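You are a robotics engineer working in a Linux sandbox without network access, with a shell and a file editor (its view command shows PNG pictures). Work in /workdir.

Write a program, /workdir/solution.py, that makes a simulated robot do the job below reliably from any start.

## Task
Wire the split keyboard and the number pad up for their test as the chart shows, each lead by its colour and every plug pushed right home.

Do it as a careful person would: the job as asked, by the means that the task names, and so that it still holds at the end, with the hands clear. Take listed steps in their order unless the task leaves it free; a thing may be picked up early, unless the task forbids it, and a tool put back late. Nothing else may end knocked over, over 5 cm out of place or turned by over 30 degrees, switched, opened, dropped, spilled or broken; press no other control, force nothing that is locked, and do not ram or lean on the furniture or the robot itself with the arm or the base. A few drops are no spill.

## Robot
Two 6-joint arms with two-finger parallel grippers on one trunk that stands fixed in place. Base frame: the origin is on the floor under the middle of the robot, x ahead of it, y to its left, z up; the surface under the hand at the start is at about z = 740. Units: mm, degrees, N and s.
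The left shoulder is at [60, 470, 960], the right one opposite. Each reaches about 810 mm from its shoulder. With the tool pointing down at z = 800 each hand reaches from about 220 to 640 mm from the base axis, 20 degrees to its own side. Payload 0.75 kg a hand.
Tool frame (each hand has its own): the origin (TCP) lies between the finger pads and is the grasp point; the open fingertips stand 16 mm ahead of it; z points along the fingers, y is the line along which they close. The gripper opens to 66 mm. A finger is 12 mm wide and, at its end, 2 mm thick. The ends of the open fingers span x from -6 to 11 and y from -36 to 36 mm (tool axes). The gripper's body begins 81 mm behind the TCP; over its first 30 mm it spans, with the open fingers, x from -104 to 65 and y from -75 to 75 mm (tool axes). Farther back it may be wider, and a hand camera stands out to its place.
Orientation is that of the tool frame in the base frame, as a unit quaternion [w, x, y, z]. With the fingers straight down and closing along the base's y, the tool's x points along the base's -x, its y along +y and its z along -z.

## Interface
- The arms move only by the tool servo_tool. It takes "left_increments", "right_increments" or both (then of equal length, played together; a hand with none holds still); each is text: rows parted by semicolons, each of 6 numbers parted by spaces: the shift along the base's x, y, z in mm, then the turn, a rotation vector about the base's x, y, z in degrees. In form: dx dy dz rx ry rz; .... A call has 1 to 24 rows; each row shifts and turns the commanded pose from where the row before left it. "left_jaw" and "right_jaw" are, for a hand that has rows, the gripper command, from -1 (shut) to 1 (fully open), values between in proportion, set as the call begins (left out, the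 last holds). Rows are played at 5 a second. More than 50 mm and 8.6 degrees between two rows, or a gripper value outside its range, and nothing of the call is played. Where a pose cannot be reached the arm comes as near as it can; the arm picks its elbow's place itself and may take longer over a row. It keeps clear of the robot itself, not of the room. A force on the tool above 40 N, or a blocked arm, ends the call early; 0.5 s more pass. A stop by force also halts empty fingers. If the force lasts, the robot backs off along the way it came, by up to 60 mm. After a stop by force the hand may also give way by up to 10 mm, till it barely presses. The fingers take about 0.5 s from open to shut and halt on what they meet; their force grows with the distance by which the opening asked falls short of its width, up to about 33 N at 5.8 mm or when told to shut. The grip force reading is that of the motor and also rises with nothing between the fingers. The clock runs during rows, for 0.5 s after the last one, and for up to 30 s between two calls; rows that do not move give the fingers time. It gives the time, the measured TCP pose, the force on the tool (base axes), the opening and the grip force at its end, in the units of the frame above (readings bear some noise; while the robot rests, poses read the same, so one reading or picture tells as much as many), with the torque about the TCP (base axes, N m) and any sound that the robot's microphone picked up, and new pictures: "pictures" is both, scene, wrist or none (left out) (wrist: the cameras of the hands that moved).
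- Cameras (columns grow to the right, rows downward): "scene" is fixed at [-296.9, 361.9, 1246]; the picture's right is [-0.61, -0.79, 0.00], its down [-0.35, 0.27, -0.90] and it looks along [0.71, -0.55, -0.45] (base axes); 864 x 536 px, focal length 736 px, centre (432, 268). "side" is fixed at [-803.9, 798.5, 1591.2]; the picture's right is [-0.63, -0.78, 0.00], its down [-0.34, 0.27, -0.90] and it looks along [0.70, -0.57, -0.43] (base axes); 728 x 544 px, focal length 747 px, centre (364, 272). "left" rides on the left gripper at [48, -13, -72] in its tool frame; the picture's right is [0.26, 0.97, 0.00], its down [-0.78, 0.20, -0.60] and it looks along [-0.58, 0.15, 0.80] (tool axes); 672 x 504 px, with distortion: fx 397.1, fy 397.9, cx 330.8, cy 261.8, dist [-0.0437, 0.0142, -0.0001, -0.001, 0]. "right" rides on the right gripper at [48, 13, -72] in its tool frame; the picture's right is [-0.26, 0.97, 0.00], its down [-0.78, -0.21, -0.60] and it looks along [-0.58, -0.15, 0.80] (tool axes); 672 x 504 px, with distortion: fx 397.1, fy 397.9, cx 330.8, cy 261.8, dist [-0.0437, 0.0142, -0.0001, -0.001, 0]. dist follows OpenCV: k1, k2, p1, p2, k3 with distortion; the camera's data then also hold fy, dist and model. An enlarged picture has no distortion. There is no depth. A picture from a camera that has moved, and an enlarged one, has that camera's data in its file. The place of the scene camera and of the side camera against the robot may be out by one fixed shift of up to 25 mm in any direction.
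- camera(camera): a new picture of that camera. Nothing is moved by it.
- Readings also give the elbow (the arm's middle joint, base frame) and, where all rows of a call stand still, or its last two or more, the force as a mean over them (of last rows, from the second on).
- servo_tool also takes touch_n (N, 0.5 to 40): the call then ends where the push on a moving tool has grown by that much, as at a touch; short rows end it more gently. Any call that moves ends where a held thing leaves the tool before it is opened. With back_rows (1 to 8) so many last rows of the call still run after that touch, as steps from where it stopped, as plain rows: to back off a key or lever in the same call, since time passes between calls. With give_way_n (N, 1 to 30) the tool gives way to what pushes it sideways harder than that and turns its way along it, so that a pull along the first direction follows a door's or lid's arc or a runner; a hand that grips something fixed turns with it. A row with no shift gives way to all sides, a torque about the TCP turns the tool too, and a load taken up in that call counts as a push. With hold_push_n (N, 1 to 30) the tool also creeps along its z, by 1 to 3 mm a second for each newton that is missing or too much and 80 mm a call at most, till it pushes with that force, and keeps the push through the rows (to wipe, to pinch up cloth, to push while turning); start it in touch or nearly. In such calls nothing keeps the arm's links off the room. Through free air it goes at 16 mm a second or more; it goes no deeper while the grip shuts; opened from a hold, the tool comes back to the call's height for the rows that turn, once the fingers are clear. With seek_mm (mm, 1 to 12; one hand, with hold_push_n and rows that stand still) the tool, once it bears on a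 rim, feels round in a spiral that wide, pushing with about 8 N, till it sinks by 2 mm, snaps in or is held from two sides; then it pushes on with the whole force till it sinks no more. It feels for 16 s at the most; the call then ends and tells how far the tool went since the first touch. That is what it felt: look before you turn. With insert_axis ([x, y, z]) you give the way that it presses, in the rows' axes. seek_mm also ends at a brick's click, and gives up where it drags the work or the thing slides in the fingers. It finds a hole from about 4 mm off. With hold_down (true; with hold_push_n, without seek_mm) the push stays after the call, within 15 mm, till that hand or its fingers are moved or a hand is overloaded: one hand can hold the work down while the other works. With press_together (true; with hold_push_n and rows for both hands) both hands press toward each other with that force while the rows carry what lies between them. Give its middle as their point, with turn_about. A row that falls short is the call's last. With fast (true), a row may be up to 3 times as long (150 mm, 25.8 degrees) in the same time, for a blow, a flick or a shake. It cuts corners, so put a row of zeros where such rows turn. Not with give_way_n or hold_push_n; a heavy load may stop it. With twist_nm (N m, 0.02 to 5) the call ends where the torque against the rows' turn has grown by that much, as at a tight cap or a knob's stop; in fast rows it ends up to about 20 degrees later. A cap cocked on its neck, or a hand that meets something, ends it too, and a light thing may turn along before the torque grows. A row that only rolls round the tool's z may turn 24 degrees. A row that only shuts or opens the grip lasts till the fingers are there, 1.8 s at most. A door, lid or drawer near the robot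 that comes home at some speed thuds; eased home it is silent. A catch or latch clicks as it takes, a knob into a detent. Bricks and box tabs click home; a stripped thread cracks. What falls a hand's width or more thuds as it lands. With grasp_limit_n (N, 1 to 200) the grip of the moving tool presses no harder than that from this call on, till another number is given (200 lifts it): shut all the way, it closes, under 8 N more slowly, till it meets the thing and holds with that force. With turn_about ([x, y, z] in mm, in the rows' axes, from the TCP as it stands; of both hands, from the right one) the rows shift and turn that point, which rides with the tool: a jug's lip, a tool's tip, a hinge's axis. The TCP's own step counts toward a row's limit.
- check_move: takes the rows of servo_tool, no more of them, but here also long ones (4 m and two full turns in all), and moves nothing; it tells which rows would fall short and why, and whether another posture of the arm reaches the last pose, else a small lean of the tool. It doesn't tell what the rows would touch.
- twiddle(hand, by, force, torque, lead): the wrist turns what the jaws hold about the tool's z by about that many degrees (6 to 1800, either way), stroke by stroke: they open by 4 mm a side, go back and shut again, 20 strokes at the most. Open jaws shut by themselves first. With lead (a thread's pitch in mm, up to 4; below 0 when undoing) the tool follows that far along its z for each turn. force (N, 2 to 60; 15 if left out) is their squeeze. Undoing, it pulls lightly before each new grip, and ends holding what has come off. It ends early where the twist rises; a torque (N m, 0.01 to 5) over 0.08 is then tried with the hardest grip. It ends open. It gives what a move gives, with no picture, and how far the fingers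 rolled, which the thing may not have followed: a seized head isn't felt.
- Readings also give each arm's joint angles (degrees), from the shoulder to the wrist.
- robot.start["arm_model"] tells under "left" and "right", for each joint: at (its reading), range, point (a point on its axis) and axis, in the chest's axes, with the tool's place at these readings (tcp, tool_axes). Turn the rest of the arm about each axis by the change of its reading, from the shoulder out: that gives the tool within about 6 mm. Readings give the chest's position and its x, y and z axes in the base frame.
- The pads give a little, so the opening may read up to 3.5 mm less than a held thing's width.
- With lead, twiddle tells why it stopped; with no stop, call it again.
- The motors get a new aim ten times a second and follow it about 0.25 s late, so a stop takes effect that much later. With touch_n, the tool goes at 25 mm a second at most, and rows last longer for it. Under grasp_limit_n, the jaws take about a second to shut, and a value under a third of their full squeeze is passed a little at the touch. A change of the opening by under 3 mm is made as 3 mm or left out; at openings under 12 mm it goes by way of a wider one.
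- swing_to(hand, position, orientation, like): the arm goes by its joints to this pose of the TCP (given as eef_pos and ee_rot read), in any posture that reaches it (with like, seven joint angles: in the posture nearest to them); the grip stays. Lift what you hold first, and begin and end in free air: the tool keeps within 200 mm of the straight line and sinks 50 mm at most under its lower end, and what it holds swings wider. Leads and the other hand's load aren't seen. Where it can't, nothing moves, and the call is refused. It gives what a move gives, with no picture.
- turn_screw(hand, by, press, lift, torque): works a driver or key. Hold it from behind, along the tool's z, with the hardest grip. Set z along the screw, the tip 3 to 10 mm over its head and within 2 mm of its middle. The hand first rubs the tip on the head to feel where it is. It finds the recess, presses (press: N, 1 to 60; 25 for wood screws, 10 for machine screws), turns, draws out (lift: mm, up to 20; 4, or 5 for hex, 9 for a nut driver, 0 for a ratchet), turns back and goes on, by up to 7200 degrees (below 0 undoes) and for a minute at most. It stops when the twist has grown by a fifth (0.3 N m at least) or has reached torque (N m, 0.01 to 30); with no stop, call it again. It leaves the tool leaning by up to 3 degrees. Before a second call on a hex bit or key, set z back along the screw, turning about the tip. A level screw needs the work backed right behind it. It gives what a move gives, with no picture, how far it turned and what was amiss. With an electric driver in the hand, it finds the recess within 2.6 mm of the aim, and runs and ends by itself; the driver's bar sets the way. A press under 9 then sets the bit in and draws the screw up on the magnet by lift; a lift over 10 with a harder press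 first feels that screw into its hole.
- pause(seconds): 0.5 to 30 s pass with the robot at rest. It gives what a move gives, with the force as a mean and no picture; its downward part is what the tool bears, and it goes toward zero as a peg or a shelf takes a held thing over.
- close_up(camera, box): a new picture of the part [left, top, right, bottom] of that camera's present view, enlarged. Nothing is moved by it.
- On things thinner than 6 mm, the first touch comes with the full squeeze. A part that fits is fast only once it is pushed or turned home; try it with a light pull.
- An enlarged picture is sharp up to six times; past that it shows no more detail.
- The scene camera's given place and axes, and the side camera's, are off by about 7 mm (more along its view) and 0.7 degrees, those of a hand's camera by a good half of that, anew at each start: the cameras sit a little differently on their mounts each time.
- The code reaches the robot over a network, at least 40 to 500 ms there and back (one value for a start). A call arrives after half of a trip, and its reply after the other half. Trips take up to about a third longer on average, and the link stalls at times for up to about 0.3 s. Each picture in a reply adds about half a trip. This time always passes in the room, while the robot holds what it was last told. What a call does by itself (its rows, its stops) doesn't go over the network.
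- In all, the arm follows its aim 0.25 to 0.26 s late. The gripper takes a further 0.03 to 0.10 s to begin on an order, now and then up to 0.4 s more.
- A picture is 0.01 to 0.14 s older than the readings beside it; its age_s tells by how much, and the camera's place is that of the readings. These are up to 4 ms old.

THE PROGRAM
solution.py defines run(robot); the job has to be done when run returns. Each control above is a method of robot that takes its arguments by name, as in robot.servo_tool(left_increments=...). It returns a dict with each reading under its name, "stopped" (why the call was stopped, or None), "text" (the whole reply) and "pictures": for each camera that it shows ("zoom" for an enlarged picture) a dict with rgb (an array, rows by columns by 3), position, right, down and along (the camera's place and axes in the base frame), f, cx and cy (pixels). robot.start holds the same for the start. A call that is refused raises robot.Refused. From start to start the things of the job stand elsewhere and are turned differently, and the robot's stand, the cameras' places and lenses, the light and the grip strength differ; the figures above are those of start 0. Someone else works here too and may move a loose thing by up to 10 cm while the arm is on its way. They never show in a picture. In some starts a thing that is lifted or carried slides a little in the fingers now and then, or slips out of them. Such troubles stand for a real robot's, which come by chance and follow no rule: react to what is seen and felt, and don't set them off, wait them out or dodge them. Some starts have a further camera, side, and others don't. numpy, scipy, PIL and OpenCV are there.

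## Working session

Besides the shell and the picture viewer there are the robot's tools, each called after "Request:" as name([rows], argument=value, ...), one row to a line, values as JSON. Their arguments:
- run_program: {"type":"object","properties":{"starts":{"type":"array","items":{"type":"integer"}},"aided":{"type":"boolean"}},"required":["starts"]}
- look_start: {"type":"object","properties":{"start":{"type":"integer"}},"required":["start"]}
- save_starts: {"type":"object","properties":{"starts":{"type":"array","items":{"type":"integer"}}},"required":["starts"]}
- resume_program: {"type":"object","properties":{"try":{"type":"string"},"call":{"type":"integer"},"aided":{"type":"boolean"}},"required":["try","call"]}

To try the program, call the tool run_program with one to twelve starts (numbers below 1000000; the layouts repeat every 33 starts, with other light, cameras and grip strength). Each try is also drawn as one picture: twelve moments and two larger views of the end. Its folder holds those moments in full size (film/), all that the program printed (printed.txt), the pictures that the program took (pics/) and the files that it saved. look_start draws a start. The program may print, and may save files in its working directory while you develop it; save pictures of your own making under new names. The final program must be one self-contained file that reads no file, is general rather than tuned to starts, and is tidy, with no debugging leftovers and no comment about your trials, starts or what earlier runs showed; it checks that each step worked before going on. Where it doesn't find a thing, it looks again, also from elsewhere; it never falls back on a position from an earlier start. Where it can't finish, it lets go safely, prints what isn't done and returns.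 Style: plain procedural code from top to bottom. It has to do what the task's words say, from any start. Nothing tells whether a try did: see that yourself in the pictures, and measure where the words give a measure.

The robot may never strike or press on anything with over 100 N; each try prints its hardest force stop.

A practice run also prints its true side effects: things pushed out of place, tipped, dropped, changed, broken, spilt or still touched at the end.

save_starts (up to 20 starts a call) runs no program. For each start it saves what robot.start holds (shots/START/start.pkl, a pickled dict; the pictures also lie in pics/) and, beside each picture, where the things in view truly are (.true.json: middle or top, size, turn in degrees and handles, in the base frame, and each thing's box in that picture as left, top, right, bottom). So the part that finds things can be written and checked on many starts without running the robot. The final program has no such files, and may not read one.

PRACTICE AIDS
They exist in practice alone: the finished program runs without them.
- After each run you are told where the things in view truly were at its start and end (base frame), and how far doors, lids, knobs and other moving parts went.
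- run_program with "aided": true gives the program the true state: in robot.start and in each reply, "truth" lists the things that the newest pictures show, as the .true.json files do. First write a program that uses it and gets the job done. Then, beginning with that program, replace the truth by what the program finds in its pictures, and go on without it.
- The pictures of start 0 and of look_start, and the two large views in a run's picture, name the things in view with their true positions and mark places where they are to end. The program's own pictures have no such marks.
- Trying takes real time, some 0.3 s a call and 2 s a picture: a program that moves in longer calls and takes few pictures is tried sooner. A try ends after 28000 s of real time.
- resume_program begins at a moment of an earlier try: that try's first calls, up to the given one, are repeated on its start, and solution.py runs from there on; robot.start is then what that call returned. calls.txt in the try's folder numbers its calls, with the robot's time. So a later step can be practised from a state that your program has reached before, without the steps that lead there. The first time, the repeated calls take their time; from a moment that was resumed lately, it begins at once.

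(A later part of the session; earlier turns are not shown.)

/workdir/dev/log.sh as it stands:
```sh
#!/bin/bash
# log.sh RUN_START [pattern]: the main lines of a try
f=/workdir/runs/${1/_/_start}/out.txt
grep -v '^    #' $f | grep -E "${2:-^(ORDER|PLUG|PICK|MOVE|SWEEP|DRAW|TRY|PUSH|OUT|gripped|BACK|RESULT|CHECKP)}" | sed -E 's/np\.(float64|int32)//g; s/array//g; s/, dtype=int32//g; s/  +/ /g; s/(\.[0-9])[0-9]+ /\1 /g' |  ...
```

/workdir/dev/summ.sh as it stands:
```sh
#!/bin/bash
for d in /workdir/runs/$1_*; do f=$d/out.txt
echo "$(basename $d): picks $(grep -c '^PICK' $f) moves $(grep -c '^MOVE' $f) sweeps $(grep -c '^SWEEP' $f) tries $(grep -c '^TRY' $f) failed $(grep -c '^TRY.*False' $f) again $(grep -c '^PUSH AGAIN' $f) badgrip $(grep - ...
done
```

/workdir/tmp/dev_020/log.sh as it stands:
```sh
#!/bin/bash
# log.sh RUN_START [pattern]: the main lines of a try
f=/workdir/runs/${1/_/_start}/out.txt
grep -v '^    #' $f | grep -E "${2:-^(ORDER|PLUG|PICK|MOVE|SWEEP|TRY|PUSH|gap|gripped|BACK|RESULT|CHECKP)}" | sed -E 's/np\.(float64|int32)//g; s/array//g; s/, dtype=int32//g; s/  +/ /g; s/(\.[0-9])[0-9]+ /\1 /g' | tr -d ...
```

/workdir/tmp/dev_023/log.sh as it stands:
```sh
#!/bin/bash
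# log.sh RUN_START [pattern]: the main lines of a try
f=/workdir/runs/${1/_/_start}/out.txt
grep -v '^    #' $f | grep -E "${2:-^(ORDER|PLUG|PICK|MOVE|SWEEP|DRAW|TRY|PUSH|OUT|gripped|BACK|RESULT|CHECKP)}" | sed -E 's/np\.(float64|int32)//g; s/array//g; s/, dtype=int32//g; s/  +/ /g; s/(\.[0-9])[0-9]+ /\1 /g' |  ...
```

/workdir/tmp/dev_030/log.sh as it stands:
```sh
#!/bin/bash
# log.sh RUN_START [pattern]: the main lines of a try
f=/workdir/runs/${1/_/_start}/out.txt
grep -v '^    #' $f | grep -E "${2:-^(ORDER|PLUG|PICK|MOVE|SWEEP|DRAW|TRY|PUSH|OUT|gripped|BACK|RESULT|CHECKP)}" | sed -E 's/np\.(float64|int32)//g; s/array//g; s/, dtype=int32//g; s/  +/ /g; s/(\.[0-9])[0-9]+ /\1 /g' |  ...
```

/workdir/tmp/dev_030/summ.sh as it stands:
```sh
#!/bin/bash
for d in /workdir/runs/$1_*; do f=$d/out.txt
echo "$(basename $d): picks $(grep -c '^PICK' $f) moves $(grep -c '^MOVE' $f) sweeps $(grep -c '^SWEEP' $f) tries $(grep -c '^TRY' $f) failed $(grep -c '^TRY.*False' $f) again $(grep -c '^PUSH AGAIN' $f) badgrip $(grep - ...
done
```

View /workdir/tmp/m.png

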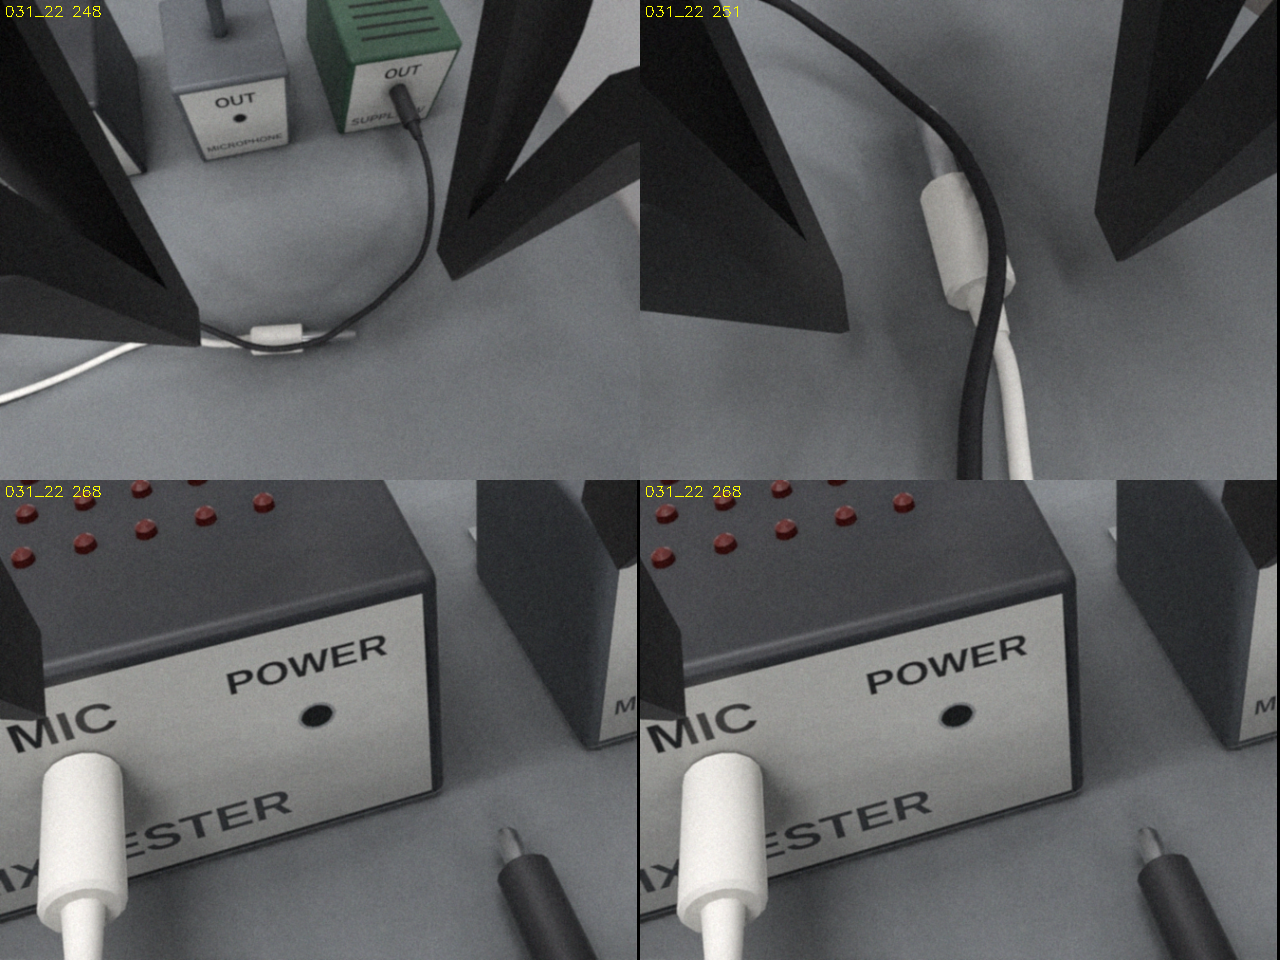

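Request:
run_program(starts=[37,39,47,50,35,60,61,34,36,41,59,63], aided=true)

```text
start 37: the program ran to its end; ended at 1261 s after 748 calls; force stops 2, the hardest at 40 N; side effects: none; picture: runs/032_start37/film.png
truly, at the start (base frame, mm): red test lead middle [461.0, 57.0, 743.0]; red small jack plug middle [488.0, 209.0, 745.0], turned -10.0 degrees; red small jack plug middle [436.0, -95.0, 745.0], turned 170.0 degrees; blue test lead middle [410.0, -132.0, 742.0]; blue narrow usb plug middle [354.0, 102.0, 744.0], turned 15.0 degrees; blue wide usb plug middle [453.0, -369.0, 745.0], turned -172.0 degrees; yellow test lead middle [345.0, 57.0, 743.0]; yellow narrow usb plug middle [309.0, 218.0, 744.0], turned 13.0 degrees; yellow wide usb plug middle [381.0, -105.0, 745.0], turned -167.0 degrees; white test lead middle [472.0, -407.0, 743.0]; white large jack plug middle [477.0, -241.0, 747.0], turned 1.0 degrees; white large jack plug middle [465.0, -574.0, 747.0], turned 178.0 degrees; black test lead middle [485.0, -306.0, 744.0]; black power plug middle [489.0, -130.0, 746.0], turned -4.0 degrees; black power plug middle [507.0, -480.0, 746.0], turned -167.0 degrees; left keyboard half middle [569.0, 19.0, 786.0], turned 93.0 degrees
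truly, at the end (base frame, mm): red test lead middle [436.0, 102.0, 764.0]; red small jack plug middle [508.0, 129.0, 780.0], turned -87.0 degrees; red small jack plug middle [509.0, 55.0, 780.0], turned 91.0 degrees; blue test lead middle [392.0, -136.0, 758.0]; blue narrow usb plug middle [505.0, -15.0, 780.0], turned -90.0 degrees; blue wide usb plug middle [505.0, -256.0, 780.0], turned -90.0 degrees; yellow test lead middle [418.0, -166.0, 764.0]; yellow narrow usb plug middle [505.0, -115.0, 780.0], turned -90.0 degrees; yellow wide usb plug middle [505.0, -208.0, 780.0], turned -90.0 degrees; white test lead middle [426.0, -372.0, 777.0]; white large jack plug middle [516.0, -304.0, 780.0], turned 90.0 degrees; white large jack plug middle [516.0, -447.0, 780.0], turned 90.0 degrees; black test lead middle [431.0, -448.0, 762.0]; black power plug middle [506.0, -352.0, 780.0], turned -90.0 degrees; black power plug middle [506.0, -547.0, 780.0], turned -90.0 degrees; right keyboard half middle [570.0, 167.0, 786.0], turned 93.0 degrees

start 39: the program ran to its end; ended at 956 s after 749 calls; force stops 0; side effects: none; picture: runs/032_start39/film.png
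truly, at the start (base frame, mm): red test lead middle [492.0, 69.0, 743.0]; red small jack plug middle [487.0, 222.0, 745.0], turned 2.0 degrees; red small jack plug middle [498.0, -85.0, 745.0], turned -178.0 degrees; blue test lead middle [323.0, -60.0, 742.0]; blue narrow usb plug middle [298.0, 179.0, 744.0], turned 6.0 degrees; blue wide usb plug middle [348.0, -300.0, 745.0], turned -174.0 degrees; yellow test lead middle [412.0, 114.0, 743.0]; yellow narrow usb plug middle [402.0, 279.0, 744.0], turned 3.0 degrees; yellow wide usb plug middle [421.0, -53.0, 745.0], turned -177.0 degrees; white test lead middle [455.0, -310.0, 745.0]; white large jack plug middle [430.0, -146.0, 747.0], turned -1.0 degrees; white large jack plug middle [468.0, -475.0, 747.0], turned 171.0 degrees; black test lead middle [420.0, -374.0, 743.0]; black power plug middle [481.0, -208.0, 746.0], turned -20.0 degrees; black power plug middle [377.0, -544.0, 746.0], turned 169.0 degrees; left keyboard half middle [555.0, 73.0, 786.0], turned 95.0 degrees
truly, at the end (base frame, mm): red test lead middle [471.0, 160.0, 781.0]; red small jack plug middle [508.0, 198.0, 780.0], turned -91.0 degrees; red small jack plug middle [509.0, 109.0, 780.0], turned -89.0 degrees; blue test lead middle [393.0, -86.0, 758.0]; blue narrow usb plug middle [505.0, 39.0, 780.0], turned -90.0 degrees; blue wide usb plug middle [505.0, -206.0, 780.0], turned -90.0 degrees; yellow test lead middle [418.0, -118.0, 763.0]; yellow narrow usb plug middle [505.0, -72.0, 780.0], turned -90.0 degrees; yellow wide usb plug middle [505.0, -158.0, 780.0], turned -90.0 degrees; white test lead middle [428.0, -321.0, 767.0]; white large jack plug middle [516.0, -254.0, 780.0], turned -90.0 degrees; white large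 jack plug middle [516.0, -397.0, 780.0], turned -90.0 degrees; black test lead middle [425.0, -405.0, 763.0]; black power plug middle [506.0, -302.0, 780.0], turned -91.0 degrees; black power plug middle [506.0, -497.0, 780.0], turned -90.0 degrees; right keyboard half middle [573.0, 232.0, 786.0], turned 90.0 degrees

start 47: the program ran to its end; ended at 1002 s after 790 calls; force stops 6, the hardest at 53 N; side effects: none; picture: runs/032_start47/film.png
truly, at the start (base frame, mm): red test lead middle [413.0, 147.0, 743.0]; red small jack plug middle [428.0, 300.0, 745.0], turned -5.0 degrees; red small jack plug middle [400.0, -7.0, 745.0], turned 175.0 degrees; blue test lead middle [246.0, -19.0, 742.0]; blue narrow usb plug middle [250.0, 222.0, 744.0], turned -1.0 degrees; blue wide usb plug middle [242.0, -260.0, 745.0], turned 179.0 degrees; yellow test lead middle [356.0, -3.0, 743.0]; yellow narrow usb plug middle [363.0, 163.0, 744.0], turned -2.0 degrees; yellow wide usb plug middle [349.0, -169.0, 745.0], turned 178.0 degrees; white test lead middle [416.0, -262.0, 743.0]; white large jack plug middle [416.0, -95.0, 747.0], turned 1.0 degrees; white large jack plug middle [422.0, -428.0, 747.0], turned -178.0 degrees; black test lead middle [411.0, -406.0, 748.0]; black power plug middle [462.0, -241.0, 746.0], turned -7.0 degrees; black power plug middle [365.0, -574.0, 746.0], turned 177.0 degrees; left keyboard half middle [511.0, 73.0, 786.0], turned 94.0 degrees
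truly, at the end (base frame, mm): red test lead middle [377.0, 153.0, 767.0]; red small jack plug middle [459.0, 185.0, 780.0], turned -90.0 degrees; red small jack plug middle [459.0, 109.0, 780.0], turned 91.0 degrees; blue test lead middle [342.0, -84.0, 759.0]; blue narrow usb plug middle [455.0, 39.0, 780.0], turned -90.0 degrees; blue wide usb plug middle [455.0, -206.0, 780.0], turned -90.0 degrees; yellow test lead middle [368.0, -114.0, 762.0]; yellow narrow usb plug middle [455.0, -65.0, 780.0], turned -90.0 degrees; yellow wide usb plug middle [455.0, -158.0, 780.0], turned -90.0 degrees; white test lead middle [380.0, -323.0, 760.0]; white large jack plug middle [466.0, -254.0, 780.0], turned -90.0 degrees; white large jack plug middle [466.0, -397.0, 780.0], turned -90.0 degrees; black test lead middle [373.0, -395.0, 769.0]; black power plug middle [456.0, -302.0, 780.0], turned 90.0 degrees; black power plug middle [455.0, -497.0, 780.0], turned 88.0 degrees; right keyboard half middle [523.0, 220.0, 786.0], turned 90.0 degrees

start 50: the program ran to its end; ended at 1039 s after 700 calls; force stops 0; side effects: none; picture: runs/032_start50/film.png
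truly, at the start (base frame, mm): red test lead middle [378.0, 146.0, 743.0]; red small jack plug middle [349.0, 297.0, 745.0], turned 11.0 degrees; red small jack plug middle [410.0, -5.0, 745.0], turned -169.0 degrees; blue test lead middle [255.0, -97.0, 742.0]; blue narrow usb plug middle [241.0, 143.0, 744.0], turned 3.0 degrees; blue wide usb plug middle [269.0, -338.0, 745.0], turned -177.0 degrees; yellow test lead middle [292.0, 38.0, 743.0]; yellow narrow usb plug middle [287.0, 204.0, 744.0], turned 2.0 degrees; yellow wide usb plug middle [297.0, -128.0, 745.0], turned -178.0 degrees; white test lead middle [392.0, -314.0, 743.0]; white large jack plug middle [394.0, -147.0, 747.0], turned 2.0 degrees; white large jack plug middle [354.0, -475.0, 747.0], turned 156.0 degrees; black test lead middle [427.0, -401.0, 743.0]; black power plug middle [459.0, -228.0, 746.0], turned -16.0 degrees; black power plug middle [428.0, -576.0, 746.0], turned -175.0 degrees; left keyboard half middle [514.0, 72.0, 786.0], turned 90.0 degrees
truly, at the end (base frame, mm): red test lead middle [385.0, 158.0, 764.0]; red small jack plug middle [459.0, 179.0, 780.0], turned -90.0 degrees; red small jack plug middle [459.0, 107.0, 780.0], turned 89.0 degrees; blue test lead middle [342.0, -84.0, 758.0]; blue narrow usb plug middle [455.0, 37.0, 780.0], turned -90.0 degrees; blue wide usb plug middle [455.0, -206.0, 780.0], turned -90.0 degrees; yellow test lead middle [368.0, -118.0, 764.0]; yellow narrow usb plug middle [455.0, -71.0, 780.0], turned -90.0 degrees; yellow wide usb plug middle [455.0, -158.0, 780.0], turned -90.0 degrees; white test lead middle [377.0, -322.0, 769.0]; white large jack plug middle [466.0, -254.0, 780.0], turned -90.0 degrees; white large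 jack plug middle [466.0, -397.0, 780.0], turned -90.0 degrees; black test lead middle [374.0, -395.0, 767.0]; black power plug middle [456.0, -302.0, 780.0], turned 90.0 degrees; black power plug middle [456.0, -497.0, 780.0], turned 89.0 degrees; right keyboard half middle [523.0, 214.0, 786.0], turned 90.0 degrees

start 35: the program ran to its end; ended at 1108 s after 773 calls; force stops 1, the hardest at 40 N; side effects: none; picture: runs/032_start35/film.png
truly, at the start (base frame, mm): red test lead middle [430.0, 125.0, 743.0]; red small jack plug middle [400.0, 276.0, 745.0], turned 11.0 degrees; red small jack plug middle [461.0, -25.0, 745.0], turned -169.0 degrees; blue test lead middle [354.0, -94.0, 742.0]; blue narrow usb plug middle [405.0, 141.0, 744.0], turned -12.0 degrees; blue wide usb plug middle [302.0, -330.0, 745.0], turned 168.0 degrees; yellow test lead middle [324.0, -1.0, 743.0]; yellow narrow usb plug middle [291.0, 161.0, 744.0], turned 12.0 degrees; yellow wide usb plug middle [359.0, -163.0, 745.0], turned -167.0 degrees; white test lead middle [397.0, -369.0, 743.0]; white large jack plug middle [403.0, -202.0, 747.0], turned -2.0 degrees; white large jack plug middle [394.0, -536.0, 747.0], turned 179.0 degrees; black test lead middle [241.0, -308.0, 743.0]; black power plug middle [241.0, -131.0, 746.0], turned 0.0 degrees; black power plug middle [243.0, -485.0, 746.0], turned -180.0 degrees; left keyboard half middle [515.0, 75.0, 786.0], turned 95.0 degrees
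truly, at the end (base frame, mm): red test lead middle [380.0, 150.0, 761.0]; red small jack plug middle [458.0, 179.0, 780.0], turned -87.0 degrees; red small jack plug middle [459.0, 113.0, 780.0], turned -91.0 degrees; blue test lead middle [343.0, -82.0, 758.0]; blue narrow usb plug middle [455.0, 43.0, 780.0], turned -90.0 degrees; blue wide usb plug middle [455.0, -206.0, 780.0], turned -90.0 degrees; yellow test lead middle [368.0, -114.0, 764.0]; yellow narrow usb plug middle [455.0, -63.0, 780.0], turned -91.0 degrees; yellow wide usb plug middle [455.0, -158.0, 780.0], turned -90.0 degrees; white test lead middle [376.0, -323.0, 771.0]; white large jack plug middle [466.0, -254.0, 780.0], turned -90.0 degrees; white large jack plug middle [466.0, -397.0, 780.0], turned -90.0 degrees; black test lead middle [374.0, -404.0, 765.0]; black power plug middle [455.0, -302.0, 780.0], turned -89.0 degrees; black power plug middle [456.0, -497.0, 780.0], turned -91.0 degrees; right keyboard half middle [520.0, 217.0, 786.0], turned 93.0 degrees

start 60: the program ran to its end; ended at 1027 s after 719 calls; force stops 0; side effects: none; picture: runs/032_start60/film.png
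truly, at the start (base frame, mm): red test lead middle [389.0, 99.0, 743.0]; red small jack plug middle [371.0, 252.0, 745.0], turned 6.0 degrees; red small jack plug middle [407.0, -54.0, 745.0], turned -174.0 degrees; blue test lead middle [392.0, -52.0, 742.0]; blue narrow usb plug middle [362.0, 187.0, 744.0], turned 7.0 degrees; blue wide usb plug middle [424.0, -291.0, 745.0], turned -173.0 degrees; yellow test lead middle [344.0, 109.0, 743.0]; yellow narrow usb plug middle [329.0, 273.0, 744.0], turned 5.0 degrees; yellow wide usb plug middle [359.0, -57.0, 745.0], turned -175.0 degrees; white test lead middle [401.0, -323.0, 743.0]; white large jack plug middle [368.0, -159.0, 747.0], turned 12.0 degrees; white large jack plug middle [436.0, -486.0, 747.0], turned -168.0 degrees; black test lead middle [291.0, -357.0, 743.0]; black power plug middle [303.0, -181.0, 746.0], turned -4.0 degrees; black power plug middle [280.0, -534.0, 746.0], turned 176.0 degrees; left keyboard half middle [522.0, 75.0, 786.0], turned 90.0 degrees
truly, at the end (base frame, mm): red test lead middle [374.0, 158.0, 764.0]; red small jack plug middle [442.0, 188.0, 779.0], turned -90.0 degrees; red small jack plug middle [459.0, 110.0, 780.0], turned 89.0 degrees; blue test lead middle [343.0, -83.0, 759.0]; blue narrow usb plug middle [455.0, 40.0, 780.0], turned -90.0 degrees; blue wide usb plug middle [455.0, -206.0, 780.0], turned -90.0 degrees; yellow test lead middle [369.0, -113.0, 764.0]; yellow narrow usb plug middle [455.0, -65.0, 780.0], turned -92.0 degrees; yellow wide usb plug middle [455.0, -158.0, 780.0], turned -90.0 degrees; white test lead middle [395.0, -309.0, 762.0]; white large jack plug middle [466.0, -254.0, 780.0], turned -90.0 degrees; white large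 jack plug middle [466.0, -397.0, 780.0], turned 90.0 degrees; black test lead middle [374.0, -403.0, 765.0]; black power plug middle [456.0, -302.0, 780.0], turned -90.0 degrees; black power plug middle [456.0, -497.0, 780.0], turned -90.0 degrees; right keyboard half middle [506.0, 223.0, 786.0], turned 90.0 degrees

start 61: the program ran to its end; ended at 952 s after 682 calls; force stops 0; side effects: none; picture: runs/032_start61/film.png
truly, at the start (base frame, mm): red test lead middle [409.0, 113.0, 743.0]; red small jack plug middle [385.0, 265.0, 745.0], turned 9.0 degrees; red small jack plug middle [436.0, -39.0, 745.0], turned -171.0 degrees; blue test lead middle [262.0, -107.0, 742.0]; blue narrow usb plug middle [265.0, 131.0, 744.0], turned 7.0 degrees; blue wide usb plug middle [243.0, -348.0, 745.0], turned 175.0 degrees; yellow test lead middle [294.0, 108.0, 743.0]; yellow narrow usb plug middle [252.0, 267.0, 744.0], turned 15.0 degrees; yellow wide usb plug middle [336.0, -54.0, 745.0], turned -165.0 degrees; white test lead middle [367.0, -361.0, 743.0]; white large jack plug middle [369.0, -194.0, 747.0], turned -1.0 degrees; white large jack plug middle [366.0, -528.0, 747.0], turned 180.0 degrees; black test lead middle [410.0, -385.0, 743.0]; black power plug middle [417.0, -208.0, 746.0], turned -2.0 degrees; black power plug middle [405.0, -562.0, 746.0], turned 178.0 degrees; left keyboard half middle [495.0, 74.0, 785.0], turned 90.0 degrees
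truly, at the end (base frame, mm): red test lead middle [372.0, 155.0, 763.0]; red small jack plug middle [459.0, 185.0, 780.0], turned -90.0 degrees; red small jack plug middle [441.0, 109.0, 778.0], turned 93.0 degrees; blue test lead middle [334.0, -86.0, 758.0]; blue narrow usb plug middle [437.0, 39.0, 778.0], turned -90.0 degrees; blue wide usb plug middle [455.0, -206.0, 780.0], turned -90.0 degrees; yellow test lead middle [368.0, -118.0, 762.0]; yellow narrow usb plug middle [455.0, -73.0, 780.0], turned -90.0 degrees; yellow wide usb plug middle [455.0, -158.0, 780.0], turned -90.0 degrees; white test lead middle [384.0, -319.0, 759.0]; white large jack plug middle [466.0, -254.0, 780.0], turned -90.0 degrees; white large jack plug middle [466.0, -397.0, 780.0], turned -90.0 degrees; black test lead middle [374.0, -403.0, 764.0]; black power plug middle [456.0, -302.0, 780.0], turned -89.0 degrees; black power plug middle [456.0, -497.0, 780.0], turned -90.0 degrees; right keyboard half middle [523.0, 220.0, 786.0], turned 90.0 degrees

start 34: the program ran to its end; ended at 835 s after 693 calls; force stops 0; side effects: none; picture: runs/032_start34/film.png
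truly, at the start (base frame, mm): red test lead middle [460.0, 142.0, 743.0]; red small jack plug middle [467.0, 296.0, 745.0], turned -3.0 degrees; red small jack plug middle [455.0, -12.0, 745.0], turned 178.0 degrees; blue test lead middle [285.0, -109.0, 742.0]; blue narrow usb plug middle [295.0, 131.0, 744.0], turned -2.0 degrees; blue wide usb plug middle [275.0, -350.0, 745.0], turned 178.0 degrees; yellow test lead middle [323.0, 27.0, 743.0]; yellow narrow usb plug middle [323.0, 193.0, 744.0], turned 0.0 degrees; yellow wide usb plug middle [322.0, -139.0, 745.0], turned 180.0 degrees; white test lead middle [406.0, -274.0, 743.0]; white large jack plug middle [393.0, -107.0, 747.0], turned 4.0 degrees; white large jack plug middle [421.0, -440.0, 747.0], turned -175.0 degrees; black test lead middle [249.0, -243.0, 743.0]; black power plug middle [250.0, -67.0, 746.0], turned 0.0 degrees; black power plug middle [249.0, -420.0, 746.0], turned 180.0 degrees; left keyboard half middle [522.0, 75.0, 786.0], turned 90.0 degrees
truly, at the end (base frame, mm): red test lead middle [367.0, 142.0, 766.0]; red small jack plug middle [441.0, 185.0, 778.0], turned -90.0 degrees; red small jack plug middle [459.0, 110.0, 780.0], turned 90.0 degrees; blue test lead middle [343.0, -83.0, 759.0]; blue narrow usb plug middle [455.0, 40.0, 780.0], turned -90.0 degrees; blue wide usb plug middle [455.0, -206.0, 780.0], turned -90.0 degrees; yellow test lead middle [368.0, -119.0, 762.0]; yellow narrow usb plug middle [455.0, -74.0, 780.0], turned -91.0 degrees; yellow wide usb plug middle [455.0, -158.0, 780.0], turned -90.0 degrees; white test lead middle [377.0, -320.0, 772.0]; white large jack plug middle [466.0, -254.0, 780.0], turned -90.0 degrees; white large jack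 plug middle [466.0, -397.0, 780.0], turned 90.0 degrees; black test lead middle [373.0, -402.0, 766.0]; black power plug middle [456.0, -302.0, 780.0], turned -90.0 degrees; black power plug middle [455.0, -497.0, 780.0], turned -90.0 degrees; right keyboard half middle [505.0, 219.0, 785.0], turned 90.0 degrees

start 36: the program ran to its end; ended at 1119 s after 651 calls; force stops 0; side effects: none; picture: runs/032_start36/film.png
truly, at the start (base frame, mm): red test lead middle [435.0, 42.0, 743.0]; red small jack plug middle [461.0, 194.0, 745.0], turned -9.0 degrees; red small jack plug middle [411.0, -110.0, 745.0], turned 171.0 degrees; blue test lead middle [385.0, -169.0, 743.0]; blue narrow usb plug middle [353.0, 70.0, 744.0], turned 8.0 degrees; blue wide usb plug middle [417.0, -408.0, 745.0], turned -172.0 degrees; yellow test lead middle [298.0, 115.0, 743.0]; yellow narrow usb plug middle [305.0, 280.0, 744.0], turned -3.0 degrees; yellow wide usb plug middle [289.0, -52.0, 745.0], turned 177.0 degrees; white test lead middle [403.0, -386.0, 743.0]; white large jack plug middle [435.0, -222.0, 747.0], turned -11.0 degrees; white large jack plug middle [373.0, -550.0, 747.0], turned 169.0 degrees; black test lead middle [335.0, -283.0, 743.0]; black power plug middle [360.0, -109.0, 746.0], turned -8.0 degrees; black power plug middle [311.0, -459.0, 746.0], turned 172.0 degrees; left keyboard half middle [522.0, 75.0, 786.0], turned 90.0 degrees
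truly, at the end (base frame, mm): red test lead middle [374.0, 144.0, 771.0]; red small jack plug middle [459.0, 181.0, 780.0], turned 90.0 degrees; red small jack plug middle [459.0, 110.0, 780.0], turned -90.0 degrees; blue test lead middle [348.0, -67.0, 758.0]; blue narrow usb plug middle [455.0, 40.0, 780.0], turned -90.0 degrees; blue wide usb plug middle [455.0, -206.0, 780.0], turned -90.0 degrees; yellow test lead middle [367.0, -116.0, 765.0]; yellow narrow usb plug middle [455.0, -68.0, 780.0], turned -90.0 degrees; yellow wide usb plug middle [455.0, -158.0, 780.0], turned -90.0 degrees; white test lead middle [392.0, -311.0, 768.0]; white large jack plug middle [466.0, -254.0, 780.0], turned -90.0 degrees; white large jack plug middle [466.0, -397.0, 780.0], turned -90.0 degrees; black test lead middle [373.0, -401.0, 766.0]; black power plug middle [456.0, -302.0, 780.0], turned -90.0 degrees; black power plug middle [455.0, -497.0, 780.0], turned -90.0 degrees; right keyboard half middle [523.0, 216.0, 786.0], turned 90.0 degrees

start 41: the program ran to its end; ended at 1952 s after 1379 calls; force stops 1, the hardest at 40 N; side effects: none; picture: runs/032_start41/film.png
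truly, at the start (base frame, mm): red test lead middle [413.0, 113.0, 743.0]; red small jack plug middle [443.0, 264.0, 745.0], turned -11.0 degrees; red small jack plug middle [384.0, -38.0, 745.0], turned 169.0 degrees; blue test lead middle [299.0, -108.0, 742.0]; blue narrow usb plug middle [258.0, 125.0, 744.0], turned 20.0 degrees; blue wide usb plug middle [307.0, -349.0, 745.0], turned 180.0 degrees; yellow test lead middle [325.0, 55.0, 743.0]; yellow narrow usb plug middle [281.0, 215.0, 744.0], turned 16.0 degrees; yellow wide usb plug middle [368.0, -106.0, 745.0], turned -165.0 degrees; white test lead middle [409.0, -270.0, 743.0]; white large jack plug middle [426.0, -104.0, 747.0], turned -6.0 degrees; white large jack plug middle [394.0, -436.0, 747.0], turned 174.0 degrees; black test lead middle [322.0, -374.0, 743.0]; black power plug middle [322.0, -197.0, 746.0], turned 0.0 degrees; black power plug middle [323.0, -551.0, 746.0], turned -180.0 degrees; left keyboard half middle [506.0, 69.0, 786.0], turned 88.0 degrees
truly, at the end (base frame, mm): red test lead middle [341.0, -3.0, 750.0]; red small jack plug middle [391.0, 114.0, 757.0], turned -90.0 degrees; red small jack plug middle [379.0, -65.0, 746.0], turned -89.0 degrees; blue test lead middle [358.0, -167.0, 756.0]; blue narrow usb plug middle [454.0, -30.0, 776.0], turned -9.0 degrees; blue wide usb plug middle [455.0, -206.0, 780.0], turned -90.0 degrees; yellow test lead middle [391.0, -134.0, 774.0]; yellow narrow usb plug middle [453.0, -76.0, 780.0], turned -86.0 degrees; yellow wide usb plug middle [455.0, -158.0, 780.0], turned 90.0 degrees; white test lead middle [399.0, -321.0, 774.0]; white large jack plug middle [466.0, -254.0, 780.0], turned -90.0 degrees; white large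 jack plug middle [466.0, -397.0, 780.0], turned 89.0 degrees; black test lead middle [373.0, -401.0, 769.0]; black power plug middle [456.0, -302.0, 780.0], turned -90.0 degrees; black power plug middle [455.0, -497.0, 780.0], turned -91.0 degrees; right keyboard half middle [436.0, 172.0, 775.0], turned 111.0 degrees

start 59: the program ran to its end; ended at 823 s after 675 calls; force stops 0; side effects: none; picture: runs/032_start59/film.png
truly, at the start (base frame, mm): red test lead middle [383.0, 111.0, 743.0]; red small jack plug middle [422.0, 260.0, 745.0], turned -15.0 degrees; red small jack plug middle [345.0, -38.0, 745.0], turned 166.0 degrees; blue test lead middle [324.0, -86.0, 742.0]; blue narrow usb plug middle [381.0, 147.0, 744.0], turned -22.0 degrees; blue wide usb plug middle [288.0, -325.0, 745.0], turned 172.0 degrees; yellow test lead middle [330.0, 64.0, 743.0]; yellow narrow usb plug middle [355.0, 227.0, 744.0], turned -12.0 degrees; yellow wide usb plug middle [304.0, -100.0, 745.0], turned 171.0 degrees; white test lead middle [393.0, -307.0, 743.0]; white large jack plug middle [376.0, -141.0, 747.0], turned 6.0 degrees; white large jack plug middle [413.0, -472.0, 747.0], turned -174.0 degrees; black test lead middle [387.0, -415.0, 744.0]; black power plug middle [426.0, -243.0, 746.0], turned -13.0 degrees; black power plug middle [347.0, -587.0, 746.0], turned 167.0 degrees; left keyboard half middle [522.0, 75.0, 786.0], turned 90.0 degrees
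truly, at the end (base frame, mm): red test lead middle [376.0, 152.0, 766.0]; red small jack plug middle [459.0, 187.0, 780.0], turned -90.0 degrees; red small jack plug middle [459.0, 110.0, 780.0], turned 90.0 degrees; blue test lead middle [343.0, -80.0, 759.0]; blue narrow usb plug middle [455.0, 40.0, 780.0], turned -90.0 degrees; blue wide usb plug middle [455.0, -206.0, 780.0], turned -90.0 degrees; yellow test lead middle [368.0, -115.0, 764.0]; yellow narrow usb plug middle [455.0, -65.0, 780.0], turned -91.0 degrees; yellow wide usb plug middle [455.0, -158.0, 780.0], turned -90.0 degrees; white test lead middle [401.0, -316.0, 767.0]; white large jack plug middle [466.0, -254.0, 780.0], turned -90.0 degrees; white large jack plug middle [466.0, -397.0, 780.0], turned 90.0 degrees; black test lead middle [375.0, -400.0, 762.0]; black power plug middle [455.0, -302.0, 779.0], turned -91.0 degrees; black power plug middle [456.0, -497.0, 780.0], turned -90.0 degrees; right keyboard half middle [523.0, 222.0, 786.0], turned 90.0 degrees

start 63: the program ran to its end; ended at 1267 s after 755 calls; force stops 2, the hardest at 44 N; side effects: none; picture: runs/032_start63/film.png
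truly, at the start (base frame, mm): red test lead middle [361.0, 13.0, 743.0]; red small jack plug middle [405.0, 160.0, 745.0], turned -17.0 degrees; red small jack plug middle [318.0, -135.0, 745.0], turned 164.0 degrees; blue test lead middle [216.0, 21.0, 742.0]; blue narrow usb plug middle [230.0, 261.0, 744.0], turned -3.0 degrees; blue wide usb plug middle [203.0, -220.0, 745.0], turned 177.0 degrees; yellow test lead middle [275.0, 119.0, 743.0]; yellow narrow usb plug middle [267.0, 284.0, 744.0], turned 3.0 degrees; yellow wide usb plug middle [283.0, -47.0, 745.0], turned -177.0 degrees; white test lead middle [364.0, -386.0, 743.0]; white large jack plug middle [326.0, -223.0, 747.0], turned 13.0 degrees; white large jack plug middle [403.0, -548.0, 747.0], turned -167.0 degrees; black test lead middle [249.0, -294.0, 743.0]; black power plug middle [240.0, -117.0, 746.0], turned 3.0 degrees; black power plug middle [259.0, -470.0, 746.0], turned -177.0 degrees; left keyboard half middle [453.0, 74.0, 786.0], turned 84.0 degrees
truly, at the end (base frame, mm): red test lead middle [327.0, 159.0, 766.0]; red small jack plug middle [409.0, 201.0, 780.0], turned -90.0 degrees; red small jack plug middle [409.0, 108.0, 780.0], turned 90.0 degrees; blue test lead middle [293.0, -83.0, 759.0]; blue narrow usb plug middle [405.0, 38.0, 780.0], turned -90.0 degrees; blue wide usb plug middle [405.0, -206.0, 780.0], turned -90.0 degrees; yellow test lead middle [318.0, -116.0, 764.0]; yellow narrow usb plug middle [405.0, -65.0, 780.0], turned -90.0 degrees; yellow wide usb plug middle [405.0, -159.0, 780.0], turned -89.0 degrees; white test lead middle [327.0, -320.0, 769.0]; white large jack plug middle [416.0, -254.0, 780.0], turned -90.0 degrees; white large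 jack plug middle [416.0, -397.0, 780.0], turned 95.0 degrees; black test lead middle [323.0, -403.0, 767.0]; black power plug middle [405.0, -302.0, 780.0], turned -89.0 degrees; black power plug middle [405.0, -497.0, 780.0], turned -90.0 degrees; right keyboard half middle [473.0, 236.0, 786.0], turned 90.0 degrees
```

```bash
cd /workdir; dev/summ.sh 032; cat runs/032_start*/printed.txt; dev/log.sh 032_41 '^(ORDER|PLUG|PICK|MOVE|SWEEP|DRAW|TRY|PUSH|OUT|gripped|BACK|RESULT|CHECKP|pushed|socket)' | sed -n 1,130p; grep -n "pop" runs/032_start*/out.txt | cut -c1-160
```

```text
032_start34: picks 15 moves 5 sweeps 1 tries 10 failed 0 again 0 badgrip 0 putback 0 stops 0 downs 32 overviews 6 maxOUT -0.30 minheld 0.59 0
032_start35: picks 18 moves 8 sweeps 0 tries 10 failed 1 again 1 badgrip 1 putback -2 stops 1 downs 33 overviews 7 maxOUT 4.79 minheld 0.67 0
032_start36: picks 14 moves 4 sweeps 1 tries 10 failed 0 again 0 badgrip 0 putback -1 stops 0 downs 30 overviews 6 maxOUT -0.29 minheld 0.45 1
032_start37: picks 17 moves 7 sweeps 1 tries 10 failed 0 again 0 badgrip 0 putback 0 stops 2 downs 33 overviews 8 maxOUT -0.29 minheld 0.45 0
032_start39: picks 17 moves 7 sweeps 1 tries 10 failed 0 again 0 badgrip 0 putback 0 stops 0 downs 31 overviews 7 maxOUT -0.22 minheld 0.43 0
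032_start41: picks 25 moves 13 sweeps 0 tries 15 failed 5 again 0 badgrip 2 putback -1 stops 1 downs 43 overviews 65 maxOUT -0.34 minheld 0.59 1
032_start47: picks 16 moves 6 sweeps 6 tries 10 failed 0 again 0 badgrip 0 putback 0 stops 6 downs 40 overviews 13 maxOUT -0.33 minheld 0.49 0
032_start50: picks 16 moves 6 sweeps 1 tries 10 failed 0 again 0 badgrip 0 putback 0 stops 0 downs 29 overviews 9 maxOUT -0.26 minheld 0.59 0
032_start59: picks 15 moves 5 sweeps 0 tries 10 failed 0 again 0 badgrip 0 putback 0 stops 0 downs 28 overviews 10 maxOUT -0.22 minheld 0.40 0
032_start60: picks 15 moves 5 sweeps 0 tries 10 failed 0 again 1 badgrip 1 putback -1 stops 0 downs 28 overviews 7 maxOUT 0.90 minheld 0.34 0
032_start61: picks 16 moves 6 sweeps 0 tries 10 failed 0 again 0 badgrip 0 putback 0 stops 0 downs 28 overviews 7 maxOUT -0.27 minheld 0.38 0
032_start63: picks 17 moves 7 sweeps 1 tries 10 failed 0 again 0 badgrip 1 putback -1 stops 2 downs 31 overviews 7 maxOUT -0.34 minheld 0.58 0
pushed right half 7.3 [ 7.3 -1.2 -0.06]
socket right half LINK left 20 0 [466.3 225.2 778.7 0.0 -0.0 -0.41] 5 w0.1 m0.0 s0.0 T[523.0, 221.0, 786.0]/90.0/0
pushed left half 17.0 [17.0 0.3 0.24]
socket left half LINK left 20 0 [467.3 72.9 778.8 -0.0 -0.0 0.52] 8 w0.3 w0.6 m0.0 m0.1 s0.1 s0.3 T[523.0, 68.0, 786.0]/90.0/0
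socket left half USB left 25 0 [468.5 73.1 776.9 -0.3 -0.0 -0.34] 8 w1.0 w0.4 m0.1 m0.0 s0.5 s0.2 T[523.0, 68.0, 786.0]/90.0/0
pushed number pad -0.9 [-0.9 -0.1 0.26]
socket number pad USB right 20 0 [461.6 -46.4 778.3 0.0 -0.0 -0.02] 5 w0.1 m0.0 s0.0 T[523.0, -55.0, 786.0]/90.0/0
socket tester PAD right 20 0 [ 461.5 -220.6 779.1 0.1 -0.0 -0.12] 42 w0.2 w0.7 w0.3 w0.1 w0.6 w0.8 w0.5 m0.1 m0.4 m0.9 m0.8 c0.1 c0.2 c0.2 c0.2 
socket tester KEYS right 20 0 [ 462.2 -221.3 778.8 0.0 -0.3 0.33] 41 w0.1 w0.3 w0.2 w0.5 w0.2 w0.1 w0.4 m0.0 m0.1 m0.2 m0.1 c0.2 c0.6 c0.1 
socket tester MIC right 20 0 [ 462.6 -221.0 779.0 -0.0 -0.3 -0.01] 42 w0.3 w0.5 w0.3 w0.4 w0.3 w0.3 w0.1 m0.1 m0.3 m0.1 m0.0 c0.7 c0.3 c0.1 
socket tester POWER right 20 0 [ 463.3 -220.6 778.7 -0.1 -0.0 0.09] 38 w0.5 w0.3 w0.2 w0.3 w0.1 w0.2 m0.0 m0.1 m0.1 c0.3 c0.0 
socket microphone OUT right 20 -6 [ 464.9 -388.1 779.1 -0.1 0.1 0.15] 17 w0.0 w0.1 m0.2 c0.1 c0.1 c0.1 c0.0 
socket supply OUT right 20 6 [ 465.9 -487.9 779.8 -0.1 0.2 0.12] 15 w0.0 w0.2 m0.2 c0.1 c0.1 c0.1 c0.0 
ORDER [(black, supply, None), (black, tester, None), (white, tester, -79), (white, microphone, None), (yellow, tester, None), (yellow, number pad, 162
CHECKPOINT 156 black supply
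OUT None 0
PLUG black power [ 319.7 -544.8 750.19] -89.2 roll 2.6 supply room 143.1 T[322.0, -197.0, 746.0]/0.0/90 [323.0, -551.0, 746.0]/-180.0/90
PICK right {17.0, 20.0, 0.0, 0.0, 11.9, 24.9, 0.0, 0.0}
gripped 10.6 True [-10.9 -2.4 19.8 -4.2 21.0 1.59]
TRY power supply right 20 home False [-1.8 -0.7 0.06]
TRY power supply right 20 home False [-1.6 -0.9 0.3 ]
TRY power supply right 20 home False [-1.6 -1.2 0.29]
OUT None 0.60
PLUG black power [ 356.9 -521.1 750.52] -73.5 roll 1.6 supply room 105.9 T[324.0, -189.0, 746.0]/18.0/90 [361.0, -528.0, 746.0]/-164.0/90
PICK right {17.0, 20.0, 0.0, 0.0, 11.9, 24.9, 0.0, 0.0}
gripped 10.6 True [-9.8 -1.1 20.1 -1.4 20.7 0.96]
TRY power supply right 20 home False [5.6 0.5 1.26]
TRY power supply right 20 home False [-1.8 -0.9 0.17]
TRY power supply right 20 home True [10.2 0.7 2.58]
OUT -1.4 0.60
RESULT black supply True
CHECKPOINT 518 black tester
OUT None 0
PLUG black power [ 311.5 -205.3 745.69] 94.4 roll -2.9 tester room 151.3 T[321.0, -213.0, 746.0]/4.0/90 [455.0, -497.0, 780.0]/-91.0/89
PICK right {17.0, 20.0, 0.0, 0.0, 11.9, 24.9, 0.0, 0.0}
gripped 10.6 True [-12.6 -1.6 17.1 -0.4 16.6 -0.39]
TRY power tester right 20 home True [ 9.1 -0.2 1.13]
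OUT -1.3 0.60
RESULT black tester True
CHECKPOINT 558 white tester
OUT None 0
PLUG white large jack [ 414.4 -105.4 747.1 ] 84.7 roll 4.2 tester room 46.7 T[426.0, -104.0, 747.0]/-6.0/90 [394.0, -436.0, 747.0]/174.0/90
MOVE to [ 326.2 -147.0 747.1 0. 0. 84.75] 0
PICK right {17.0, 5.0, -8.0, 0.0, 14.8, 27.8, 0.0, 0.0}
gripped 13.5 True [-15.8 -0.3 12.3 6.4 7.7 0.29]
PLUG white large jack [ 312.7 -149.0 747.69] 107.1 roll -0.5 tester room 150.2 T[320.0, -147.0, 747.0]/17.0/90 [391.0, -435.0, 748.0]/159.0/90
PICK right {17.0, 20.0, 0.0, 0.0, 14.8, 27.8, 0.0, 0.0}
gripped 13.5 True [-12.7 -0.0 15.8 -0.0 21.4 -0.5 ]
DRAW [ 312.8 -153.1 825.6 ] [312.6 -86.3 824.98] -78.98
TRY large jack tester right 20 home True [31.0 -0.0 2.04]
OUT -0.4 0.60
RESULT white tester True
CHECKPOINT 623 white microphone
OUT None 0
PLUG white large jack [ 398.2 -377.2 748. ] -72.2 roll 1.4 microphone room 64.6 T[466.0, -254.0, 780.0]/-90.0/90 [407.0, -394.0, 748.0]/18.0/90
MOVE to [ 398.1 -405.8 748. 0. 0. -20. ] 0
PICK right {24.0, 5.0, 0.0, 180.0, 14.8, 27.8, 0.0, 0.0}
gripped 13.2 True [ 24.8 1.3 6.0 10.7 -0.7 179.01]
PLUG white large jack [ 384.4 -404.9 748.14] -26.5 roll 0.5 microphone room 78.4 T[466.0, -254.0, 780.0]/-90.0/90 [398.0, -417.0, 748.0]/63.0/90
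PICK right {17.0, 20.0, 0.0, 0.0, 14.8, 27.8, 0.0, 0.0}
gripped 13.5 True [-11.2 -1.0 15.8 -0.1 21.7 -0.29]
TRY large jack microphone right 20 home True [30.4 -0.0 1.18]
OUT -0.3 0.60
RESULT white microphone True
CHECKPOINT 684 yellow tester
OUT None 0
MOVE to [355. 175.9 743.3 0. 0. 90. ] 0
PICK left {17.0, 30.0, 0.0, 0.0, 15.0, 28.0, 0.0, 0.0}
gripped 0.0 False [ 1.8 0.7 26.8 -0.4 32.2 0.19]
MOVE to [355. 175.9 743.9 0. 0. 90. ] 0
PICK right {47.0, 30.0, 0.0, 0.0, 5.5, 18.5, 0.0, 0.0}
gripped 1.7 True [-36.8 -0.2 34.1 0.3 32.2 -0.35]
BACK OUT
RESULT yellow tester False
CHECKPOINT 765 yellow number pad
OUT None 0
PLUG yellow narrow usb [271.2 242.7 742.39] 110.4 roll -7.0 number pad room 191.6 T[276.0, 238.0, 744.0]/20.0/90
MOVE to [349.9 88.8 742.3 0. 0. 45. ] 0
PICK left {39.0, 20.0, 0.0, 0.0, 5.5, 18.5, 0.0, 0.0}
gripped 5.9 True [-32.2 0.2 27.5 0.8 18.3 -0.56]
PLUG yellow narrow usb [340.3 80.3 740.6 ] 44.2 roll 0.9 number pad room 122.5 T[341.0, 75.0, 744.0]/-46.0/90
PICK right {17.0, 20.0, 0.0, 0.0, 15.0, 28.0, 0.0, 0.0}
gripped 13.9 True [-12.1 1.4 19.9 0.2 20.0 -0.37]
TRY narrow usb number pad right 20 home True [ 6.8 -0.7 2.4 ]
OUT -0.4 0.60
RESULT yellow number pad True
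CHECKPOINT 831 blue tester
OUT None 0
MOVE to [280. 312.6 742.1 0. 0. 90. ] 0
PICK left {17.0, 30.0, 8.0, 0.0, 15.0, 28.0, 0.0, 0.0}
gripped 13.9 True [-5.2 0.4 22.0 -8.4 28.6 2.64]
PLUG blue wide usb [ 293.4 -188.4 742.27] -90.0 roll 3.0 tester room 169.4 T[303.0, -194.0, 745.0]/179.0/90
PICK right {17.0, 20.0, 0.0, 0.0, 16.0, 29.0, 0.0, 0.0}
gripped 14.9 True [-11.1 1.5 19.4 -0.6 20.9 0.33]
TRY wide usb tester right 20 home True [ 9.7 -0.5 0.34]
OUT -0.5 0.60
RESULT blue tester True
CHECKPOINT 890 blue left half
OUT None 0
PLUG blue narrow usb [286.6 212.3 741.94] 94.2 roll -5.7 left half room 176.2 T[290.0, 207.0, 744.0]/4.0/90
PICK left {17.0, 25.0, 0.0, 0.0, 15.0, 28.0, 0.0, 0.0}
gripped 13.9 True [-9.4 0.4 20.8 -0.1 24.3 -0.35]
TRY narrow usb left half left 25 home True [6.9 1.1 0.32]
OUT -0.6 0.60
RESULT blue left half True
CHECKPOINT 934 red right half
OUT None 0
PLUG red small jack [438.2 266.0 744.52] 78.8 roll -1.9 right half room 24.6 T[443.0, 264.0, 745.0]/-11.0/90 [384.0, -38.0, 745.0]/169.0/90
MOVE to [387.7 252.7 744.5 0. 0. 78.83] 0
PICK left {17.0, 30.0, -8.0, 0.0, 10.9, 23.9, 0.0, 0.0}
gripped 9.2 True [-10.5 1.2 23.5 6.2 29.8 -1.66]
PLUG red small jack [381.5 244.6 744.22] 92.9 roll 0.0 right half room 81.3 T[386.0, 243.0, 746.0]/3.0/90 [379.0, -57.0, 746.0]/161.0/90
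PICK left {17.0, 20.0, 0.0, 0.0, 10.9, 23.9, 0.0, 0.0}
gripped 9.6 True [-10.9 0.8 16.5 1.2 20.4 -0.03]
DRAW [377.6 243.6 824.69] [379.1 411.9 826.65] 421.19
TRY small jack right half left 20 home True [14.3 0.3 0.25]
OUT -0.7 0.60
RESULT red right half True
CHECKPOINT 992 red left half
OUT None 0
PLUG red small jack [410.4 112.9 744.75] -98.3 roll -0.8 left half room 52.4 T[459.0, 186.0, 780.0]/-89.0/89 [413.0, 107.0, 746.0]/171.0/90
MOVE to [355. 104.9 744.7 0. 0. -90. ] 0
PICK left {17.0, 5.0, 0.0, 0.0, 10.9, 21.9, 1.0, 2.4}
gripped 9.6 True [-15.2 1.2 14.7 -0.1 7.4 0.19]
PLUG red small jack [359.6 115.2 747.78] -110.6 roll 0.0 left half room 103.2 T[459.0, 186.0, 780.0]/-89.0/89 [362.0, 110.0, 748.0]/159.0/76
MOVE to [340. 84.9 747.7 0. 0. -90. ] 0
PICK left {17.0, 5.0, 0.0, 0.0, 10.9, 23.9, 0.0, 0.0}
gripped 9.6 True [-14.3 -1.6 9.7 -0.5 4.9 -0.27]
PLUG red small jack [339.6 98.5 744.71] -106.9 roll -0.4 left half room 123.2 T[459.0, 186.0, 780.0]/-90.0/90 [342.0, 93.0, 745.0]/163.0/90
PICK left {17.0, 20.0, 0.0, 0.0, 10.9, 23.9, 0.0, 0.0}
runs/032_start41/out.txt:1671:    #1182 l 11 at [346.21 -38.35 760.1 ] aim [-47.72 -43.77   7.05] F [-3. 29.  4.] w 4.30  heard: pop t1687/1564
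```

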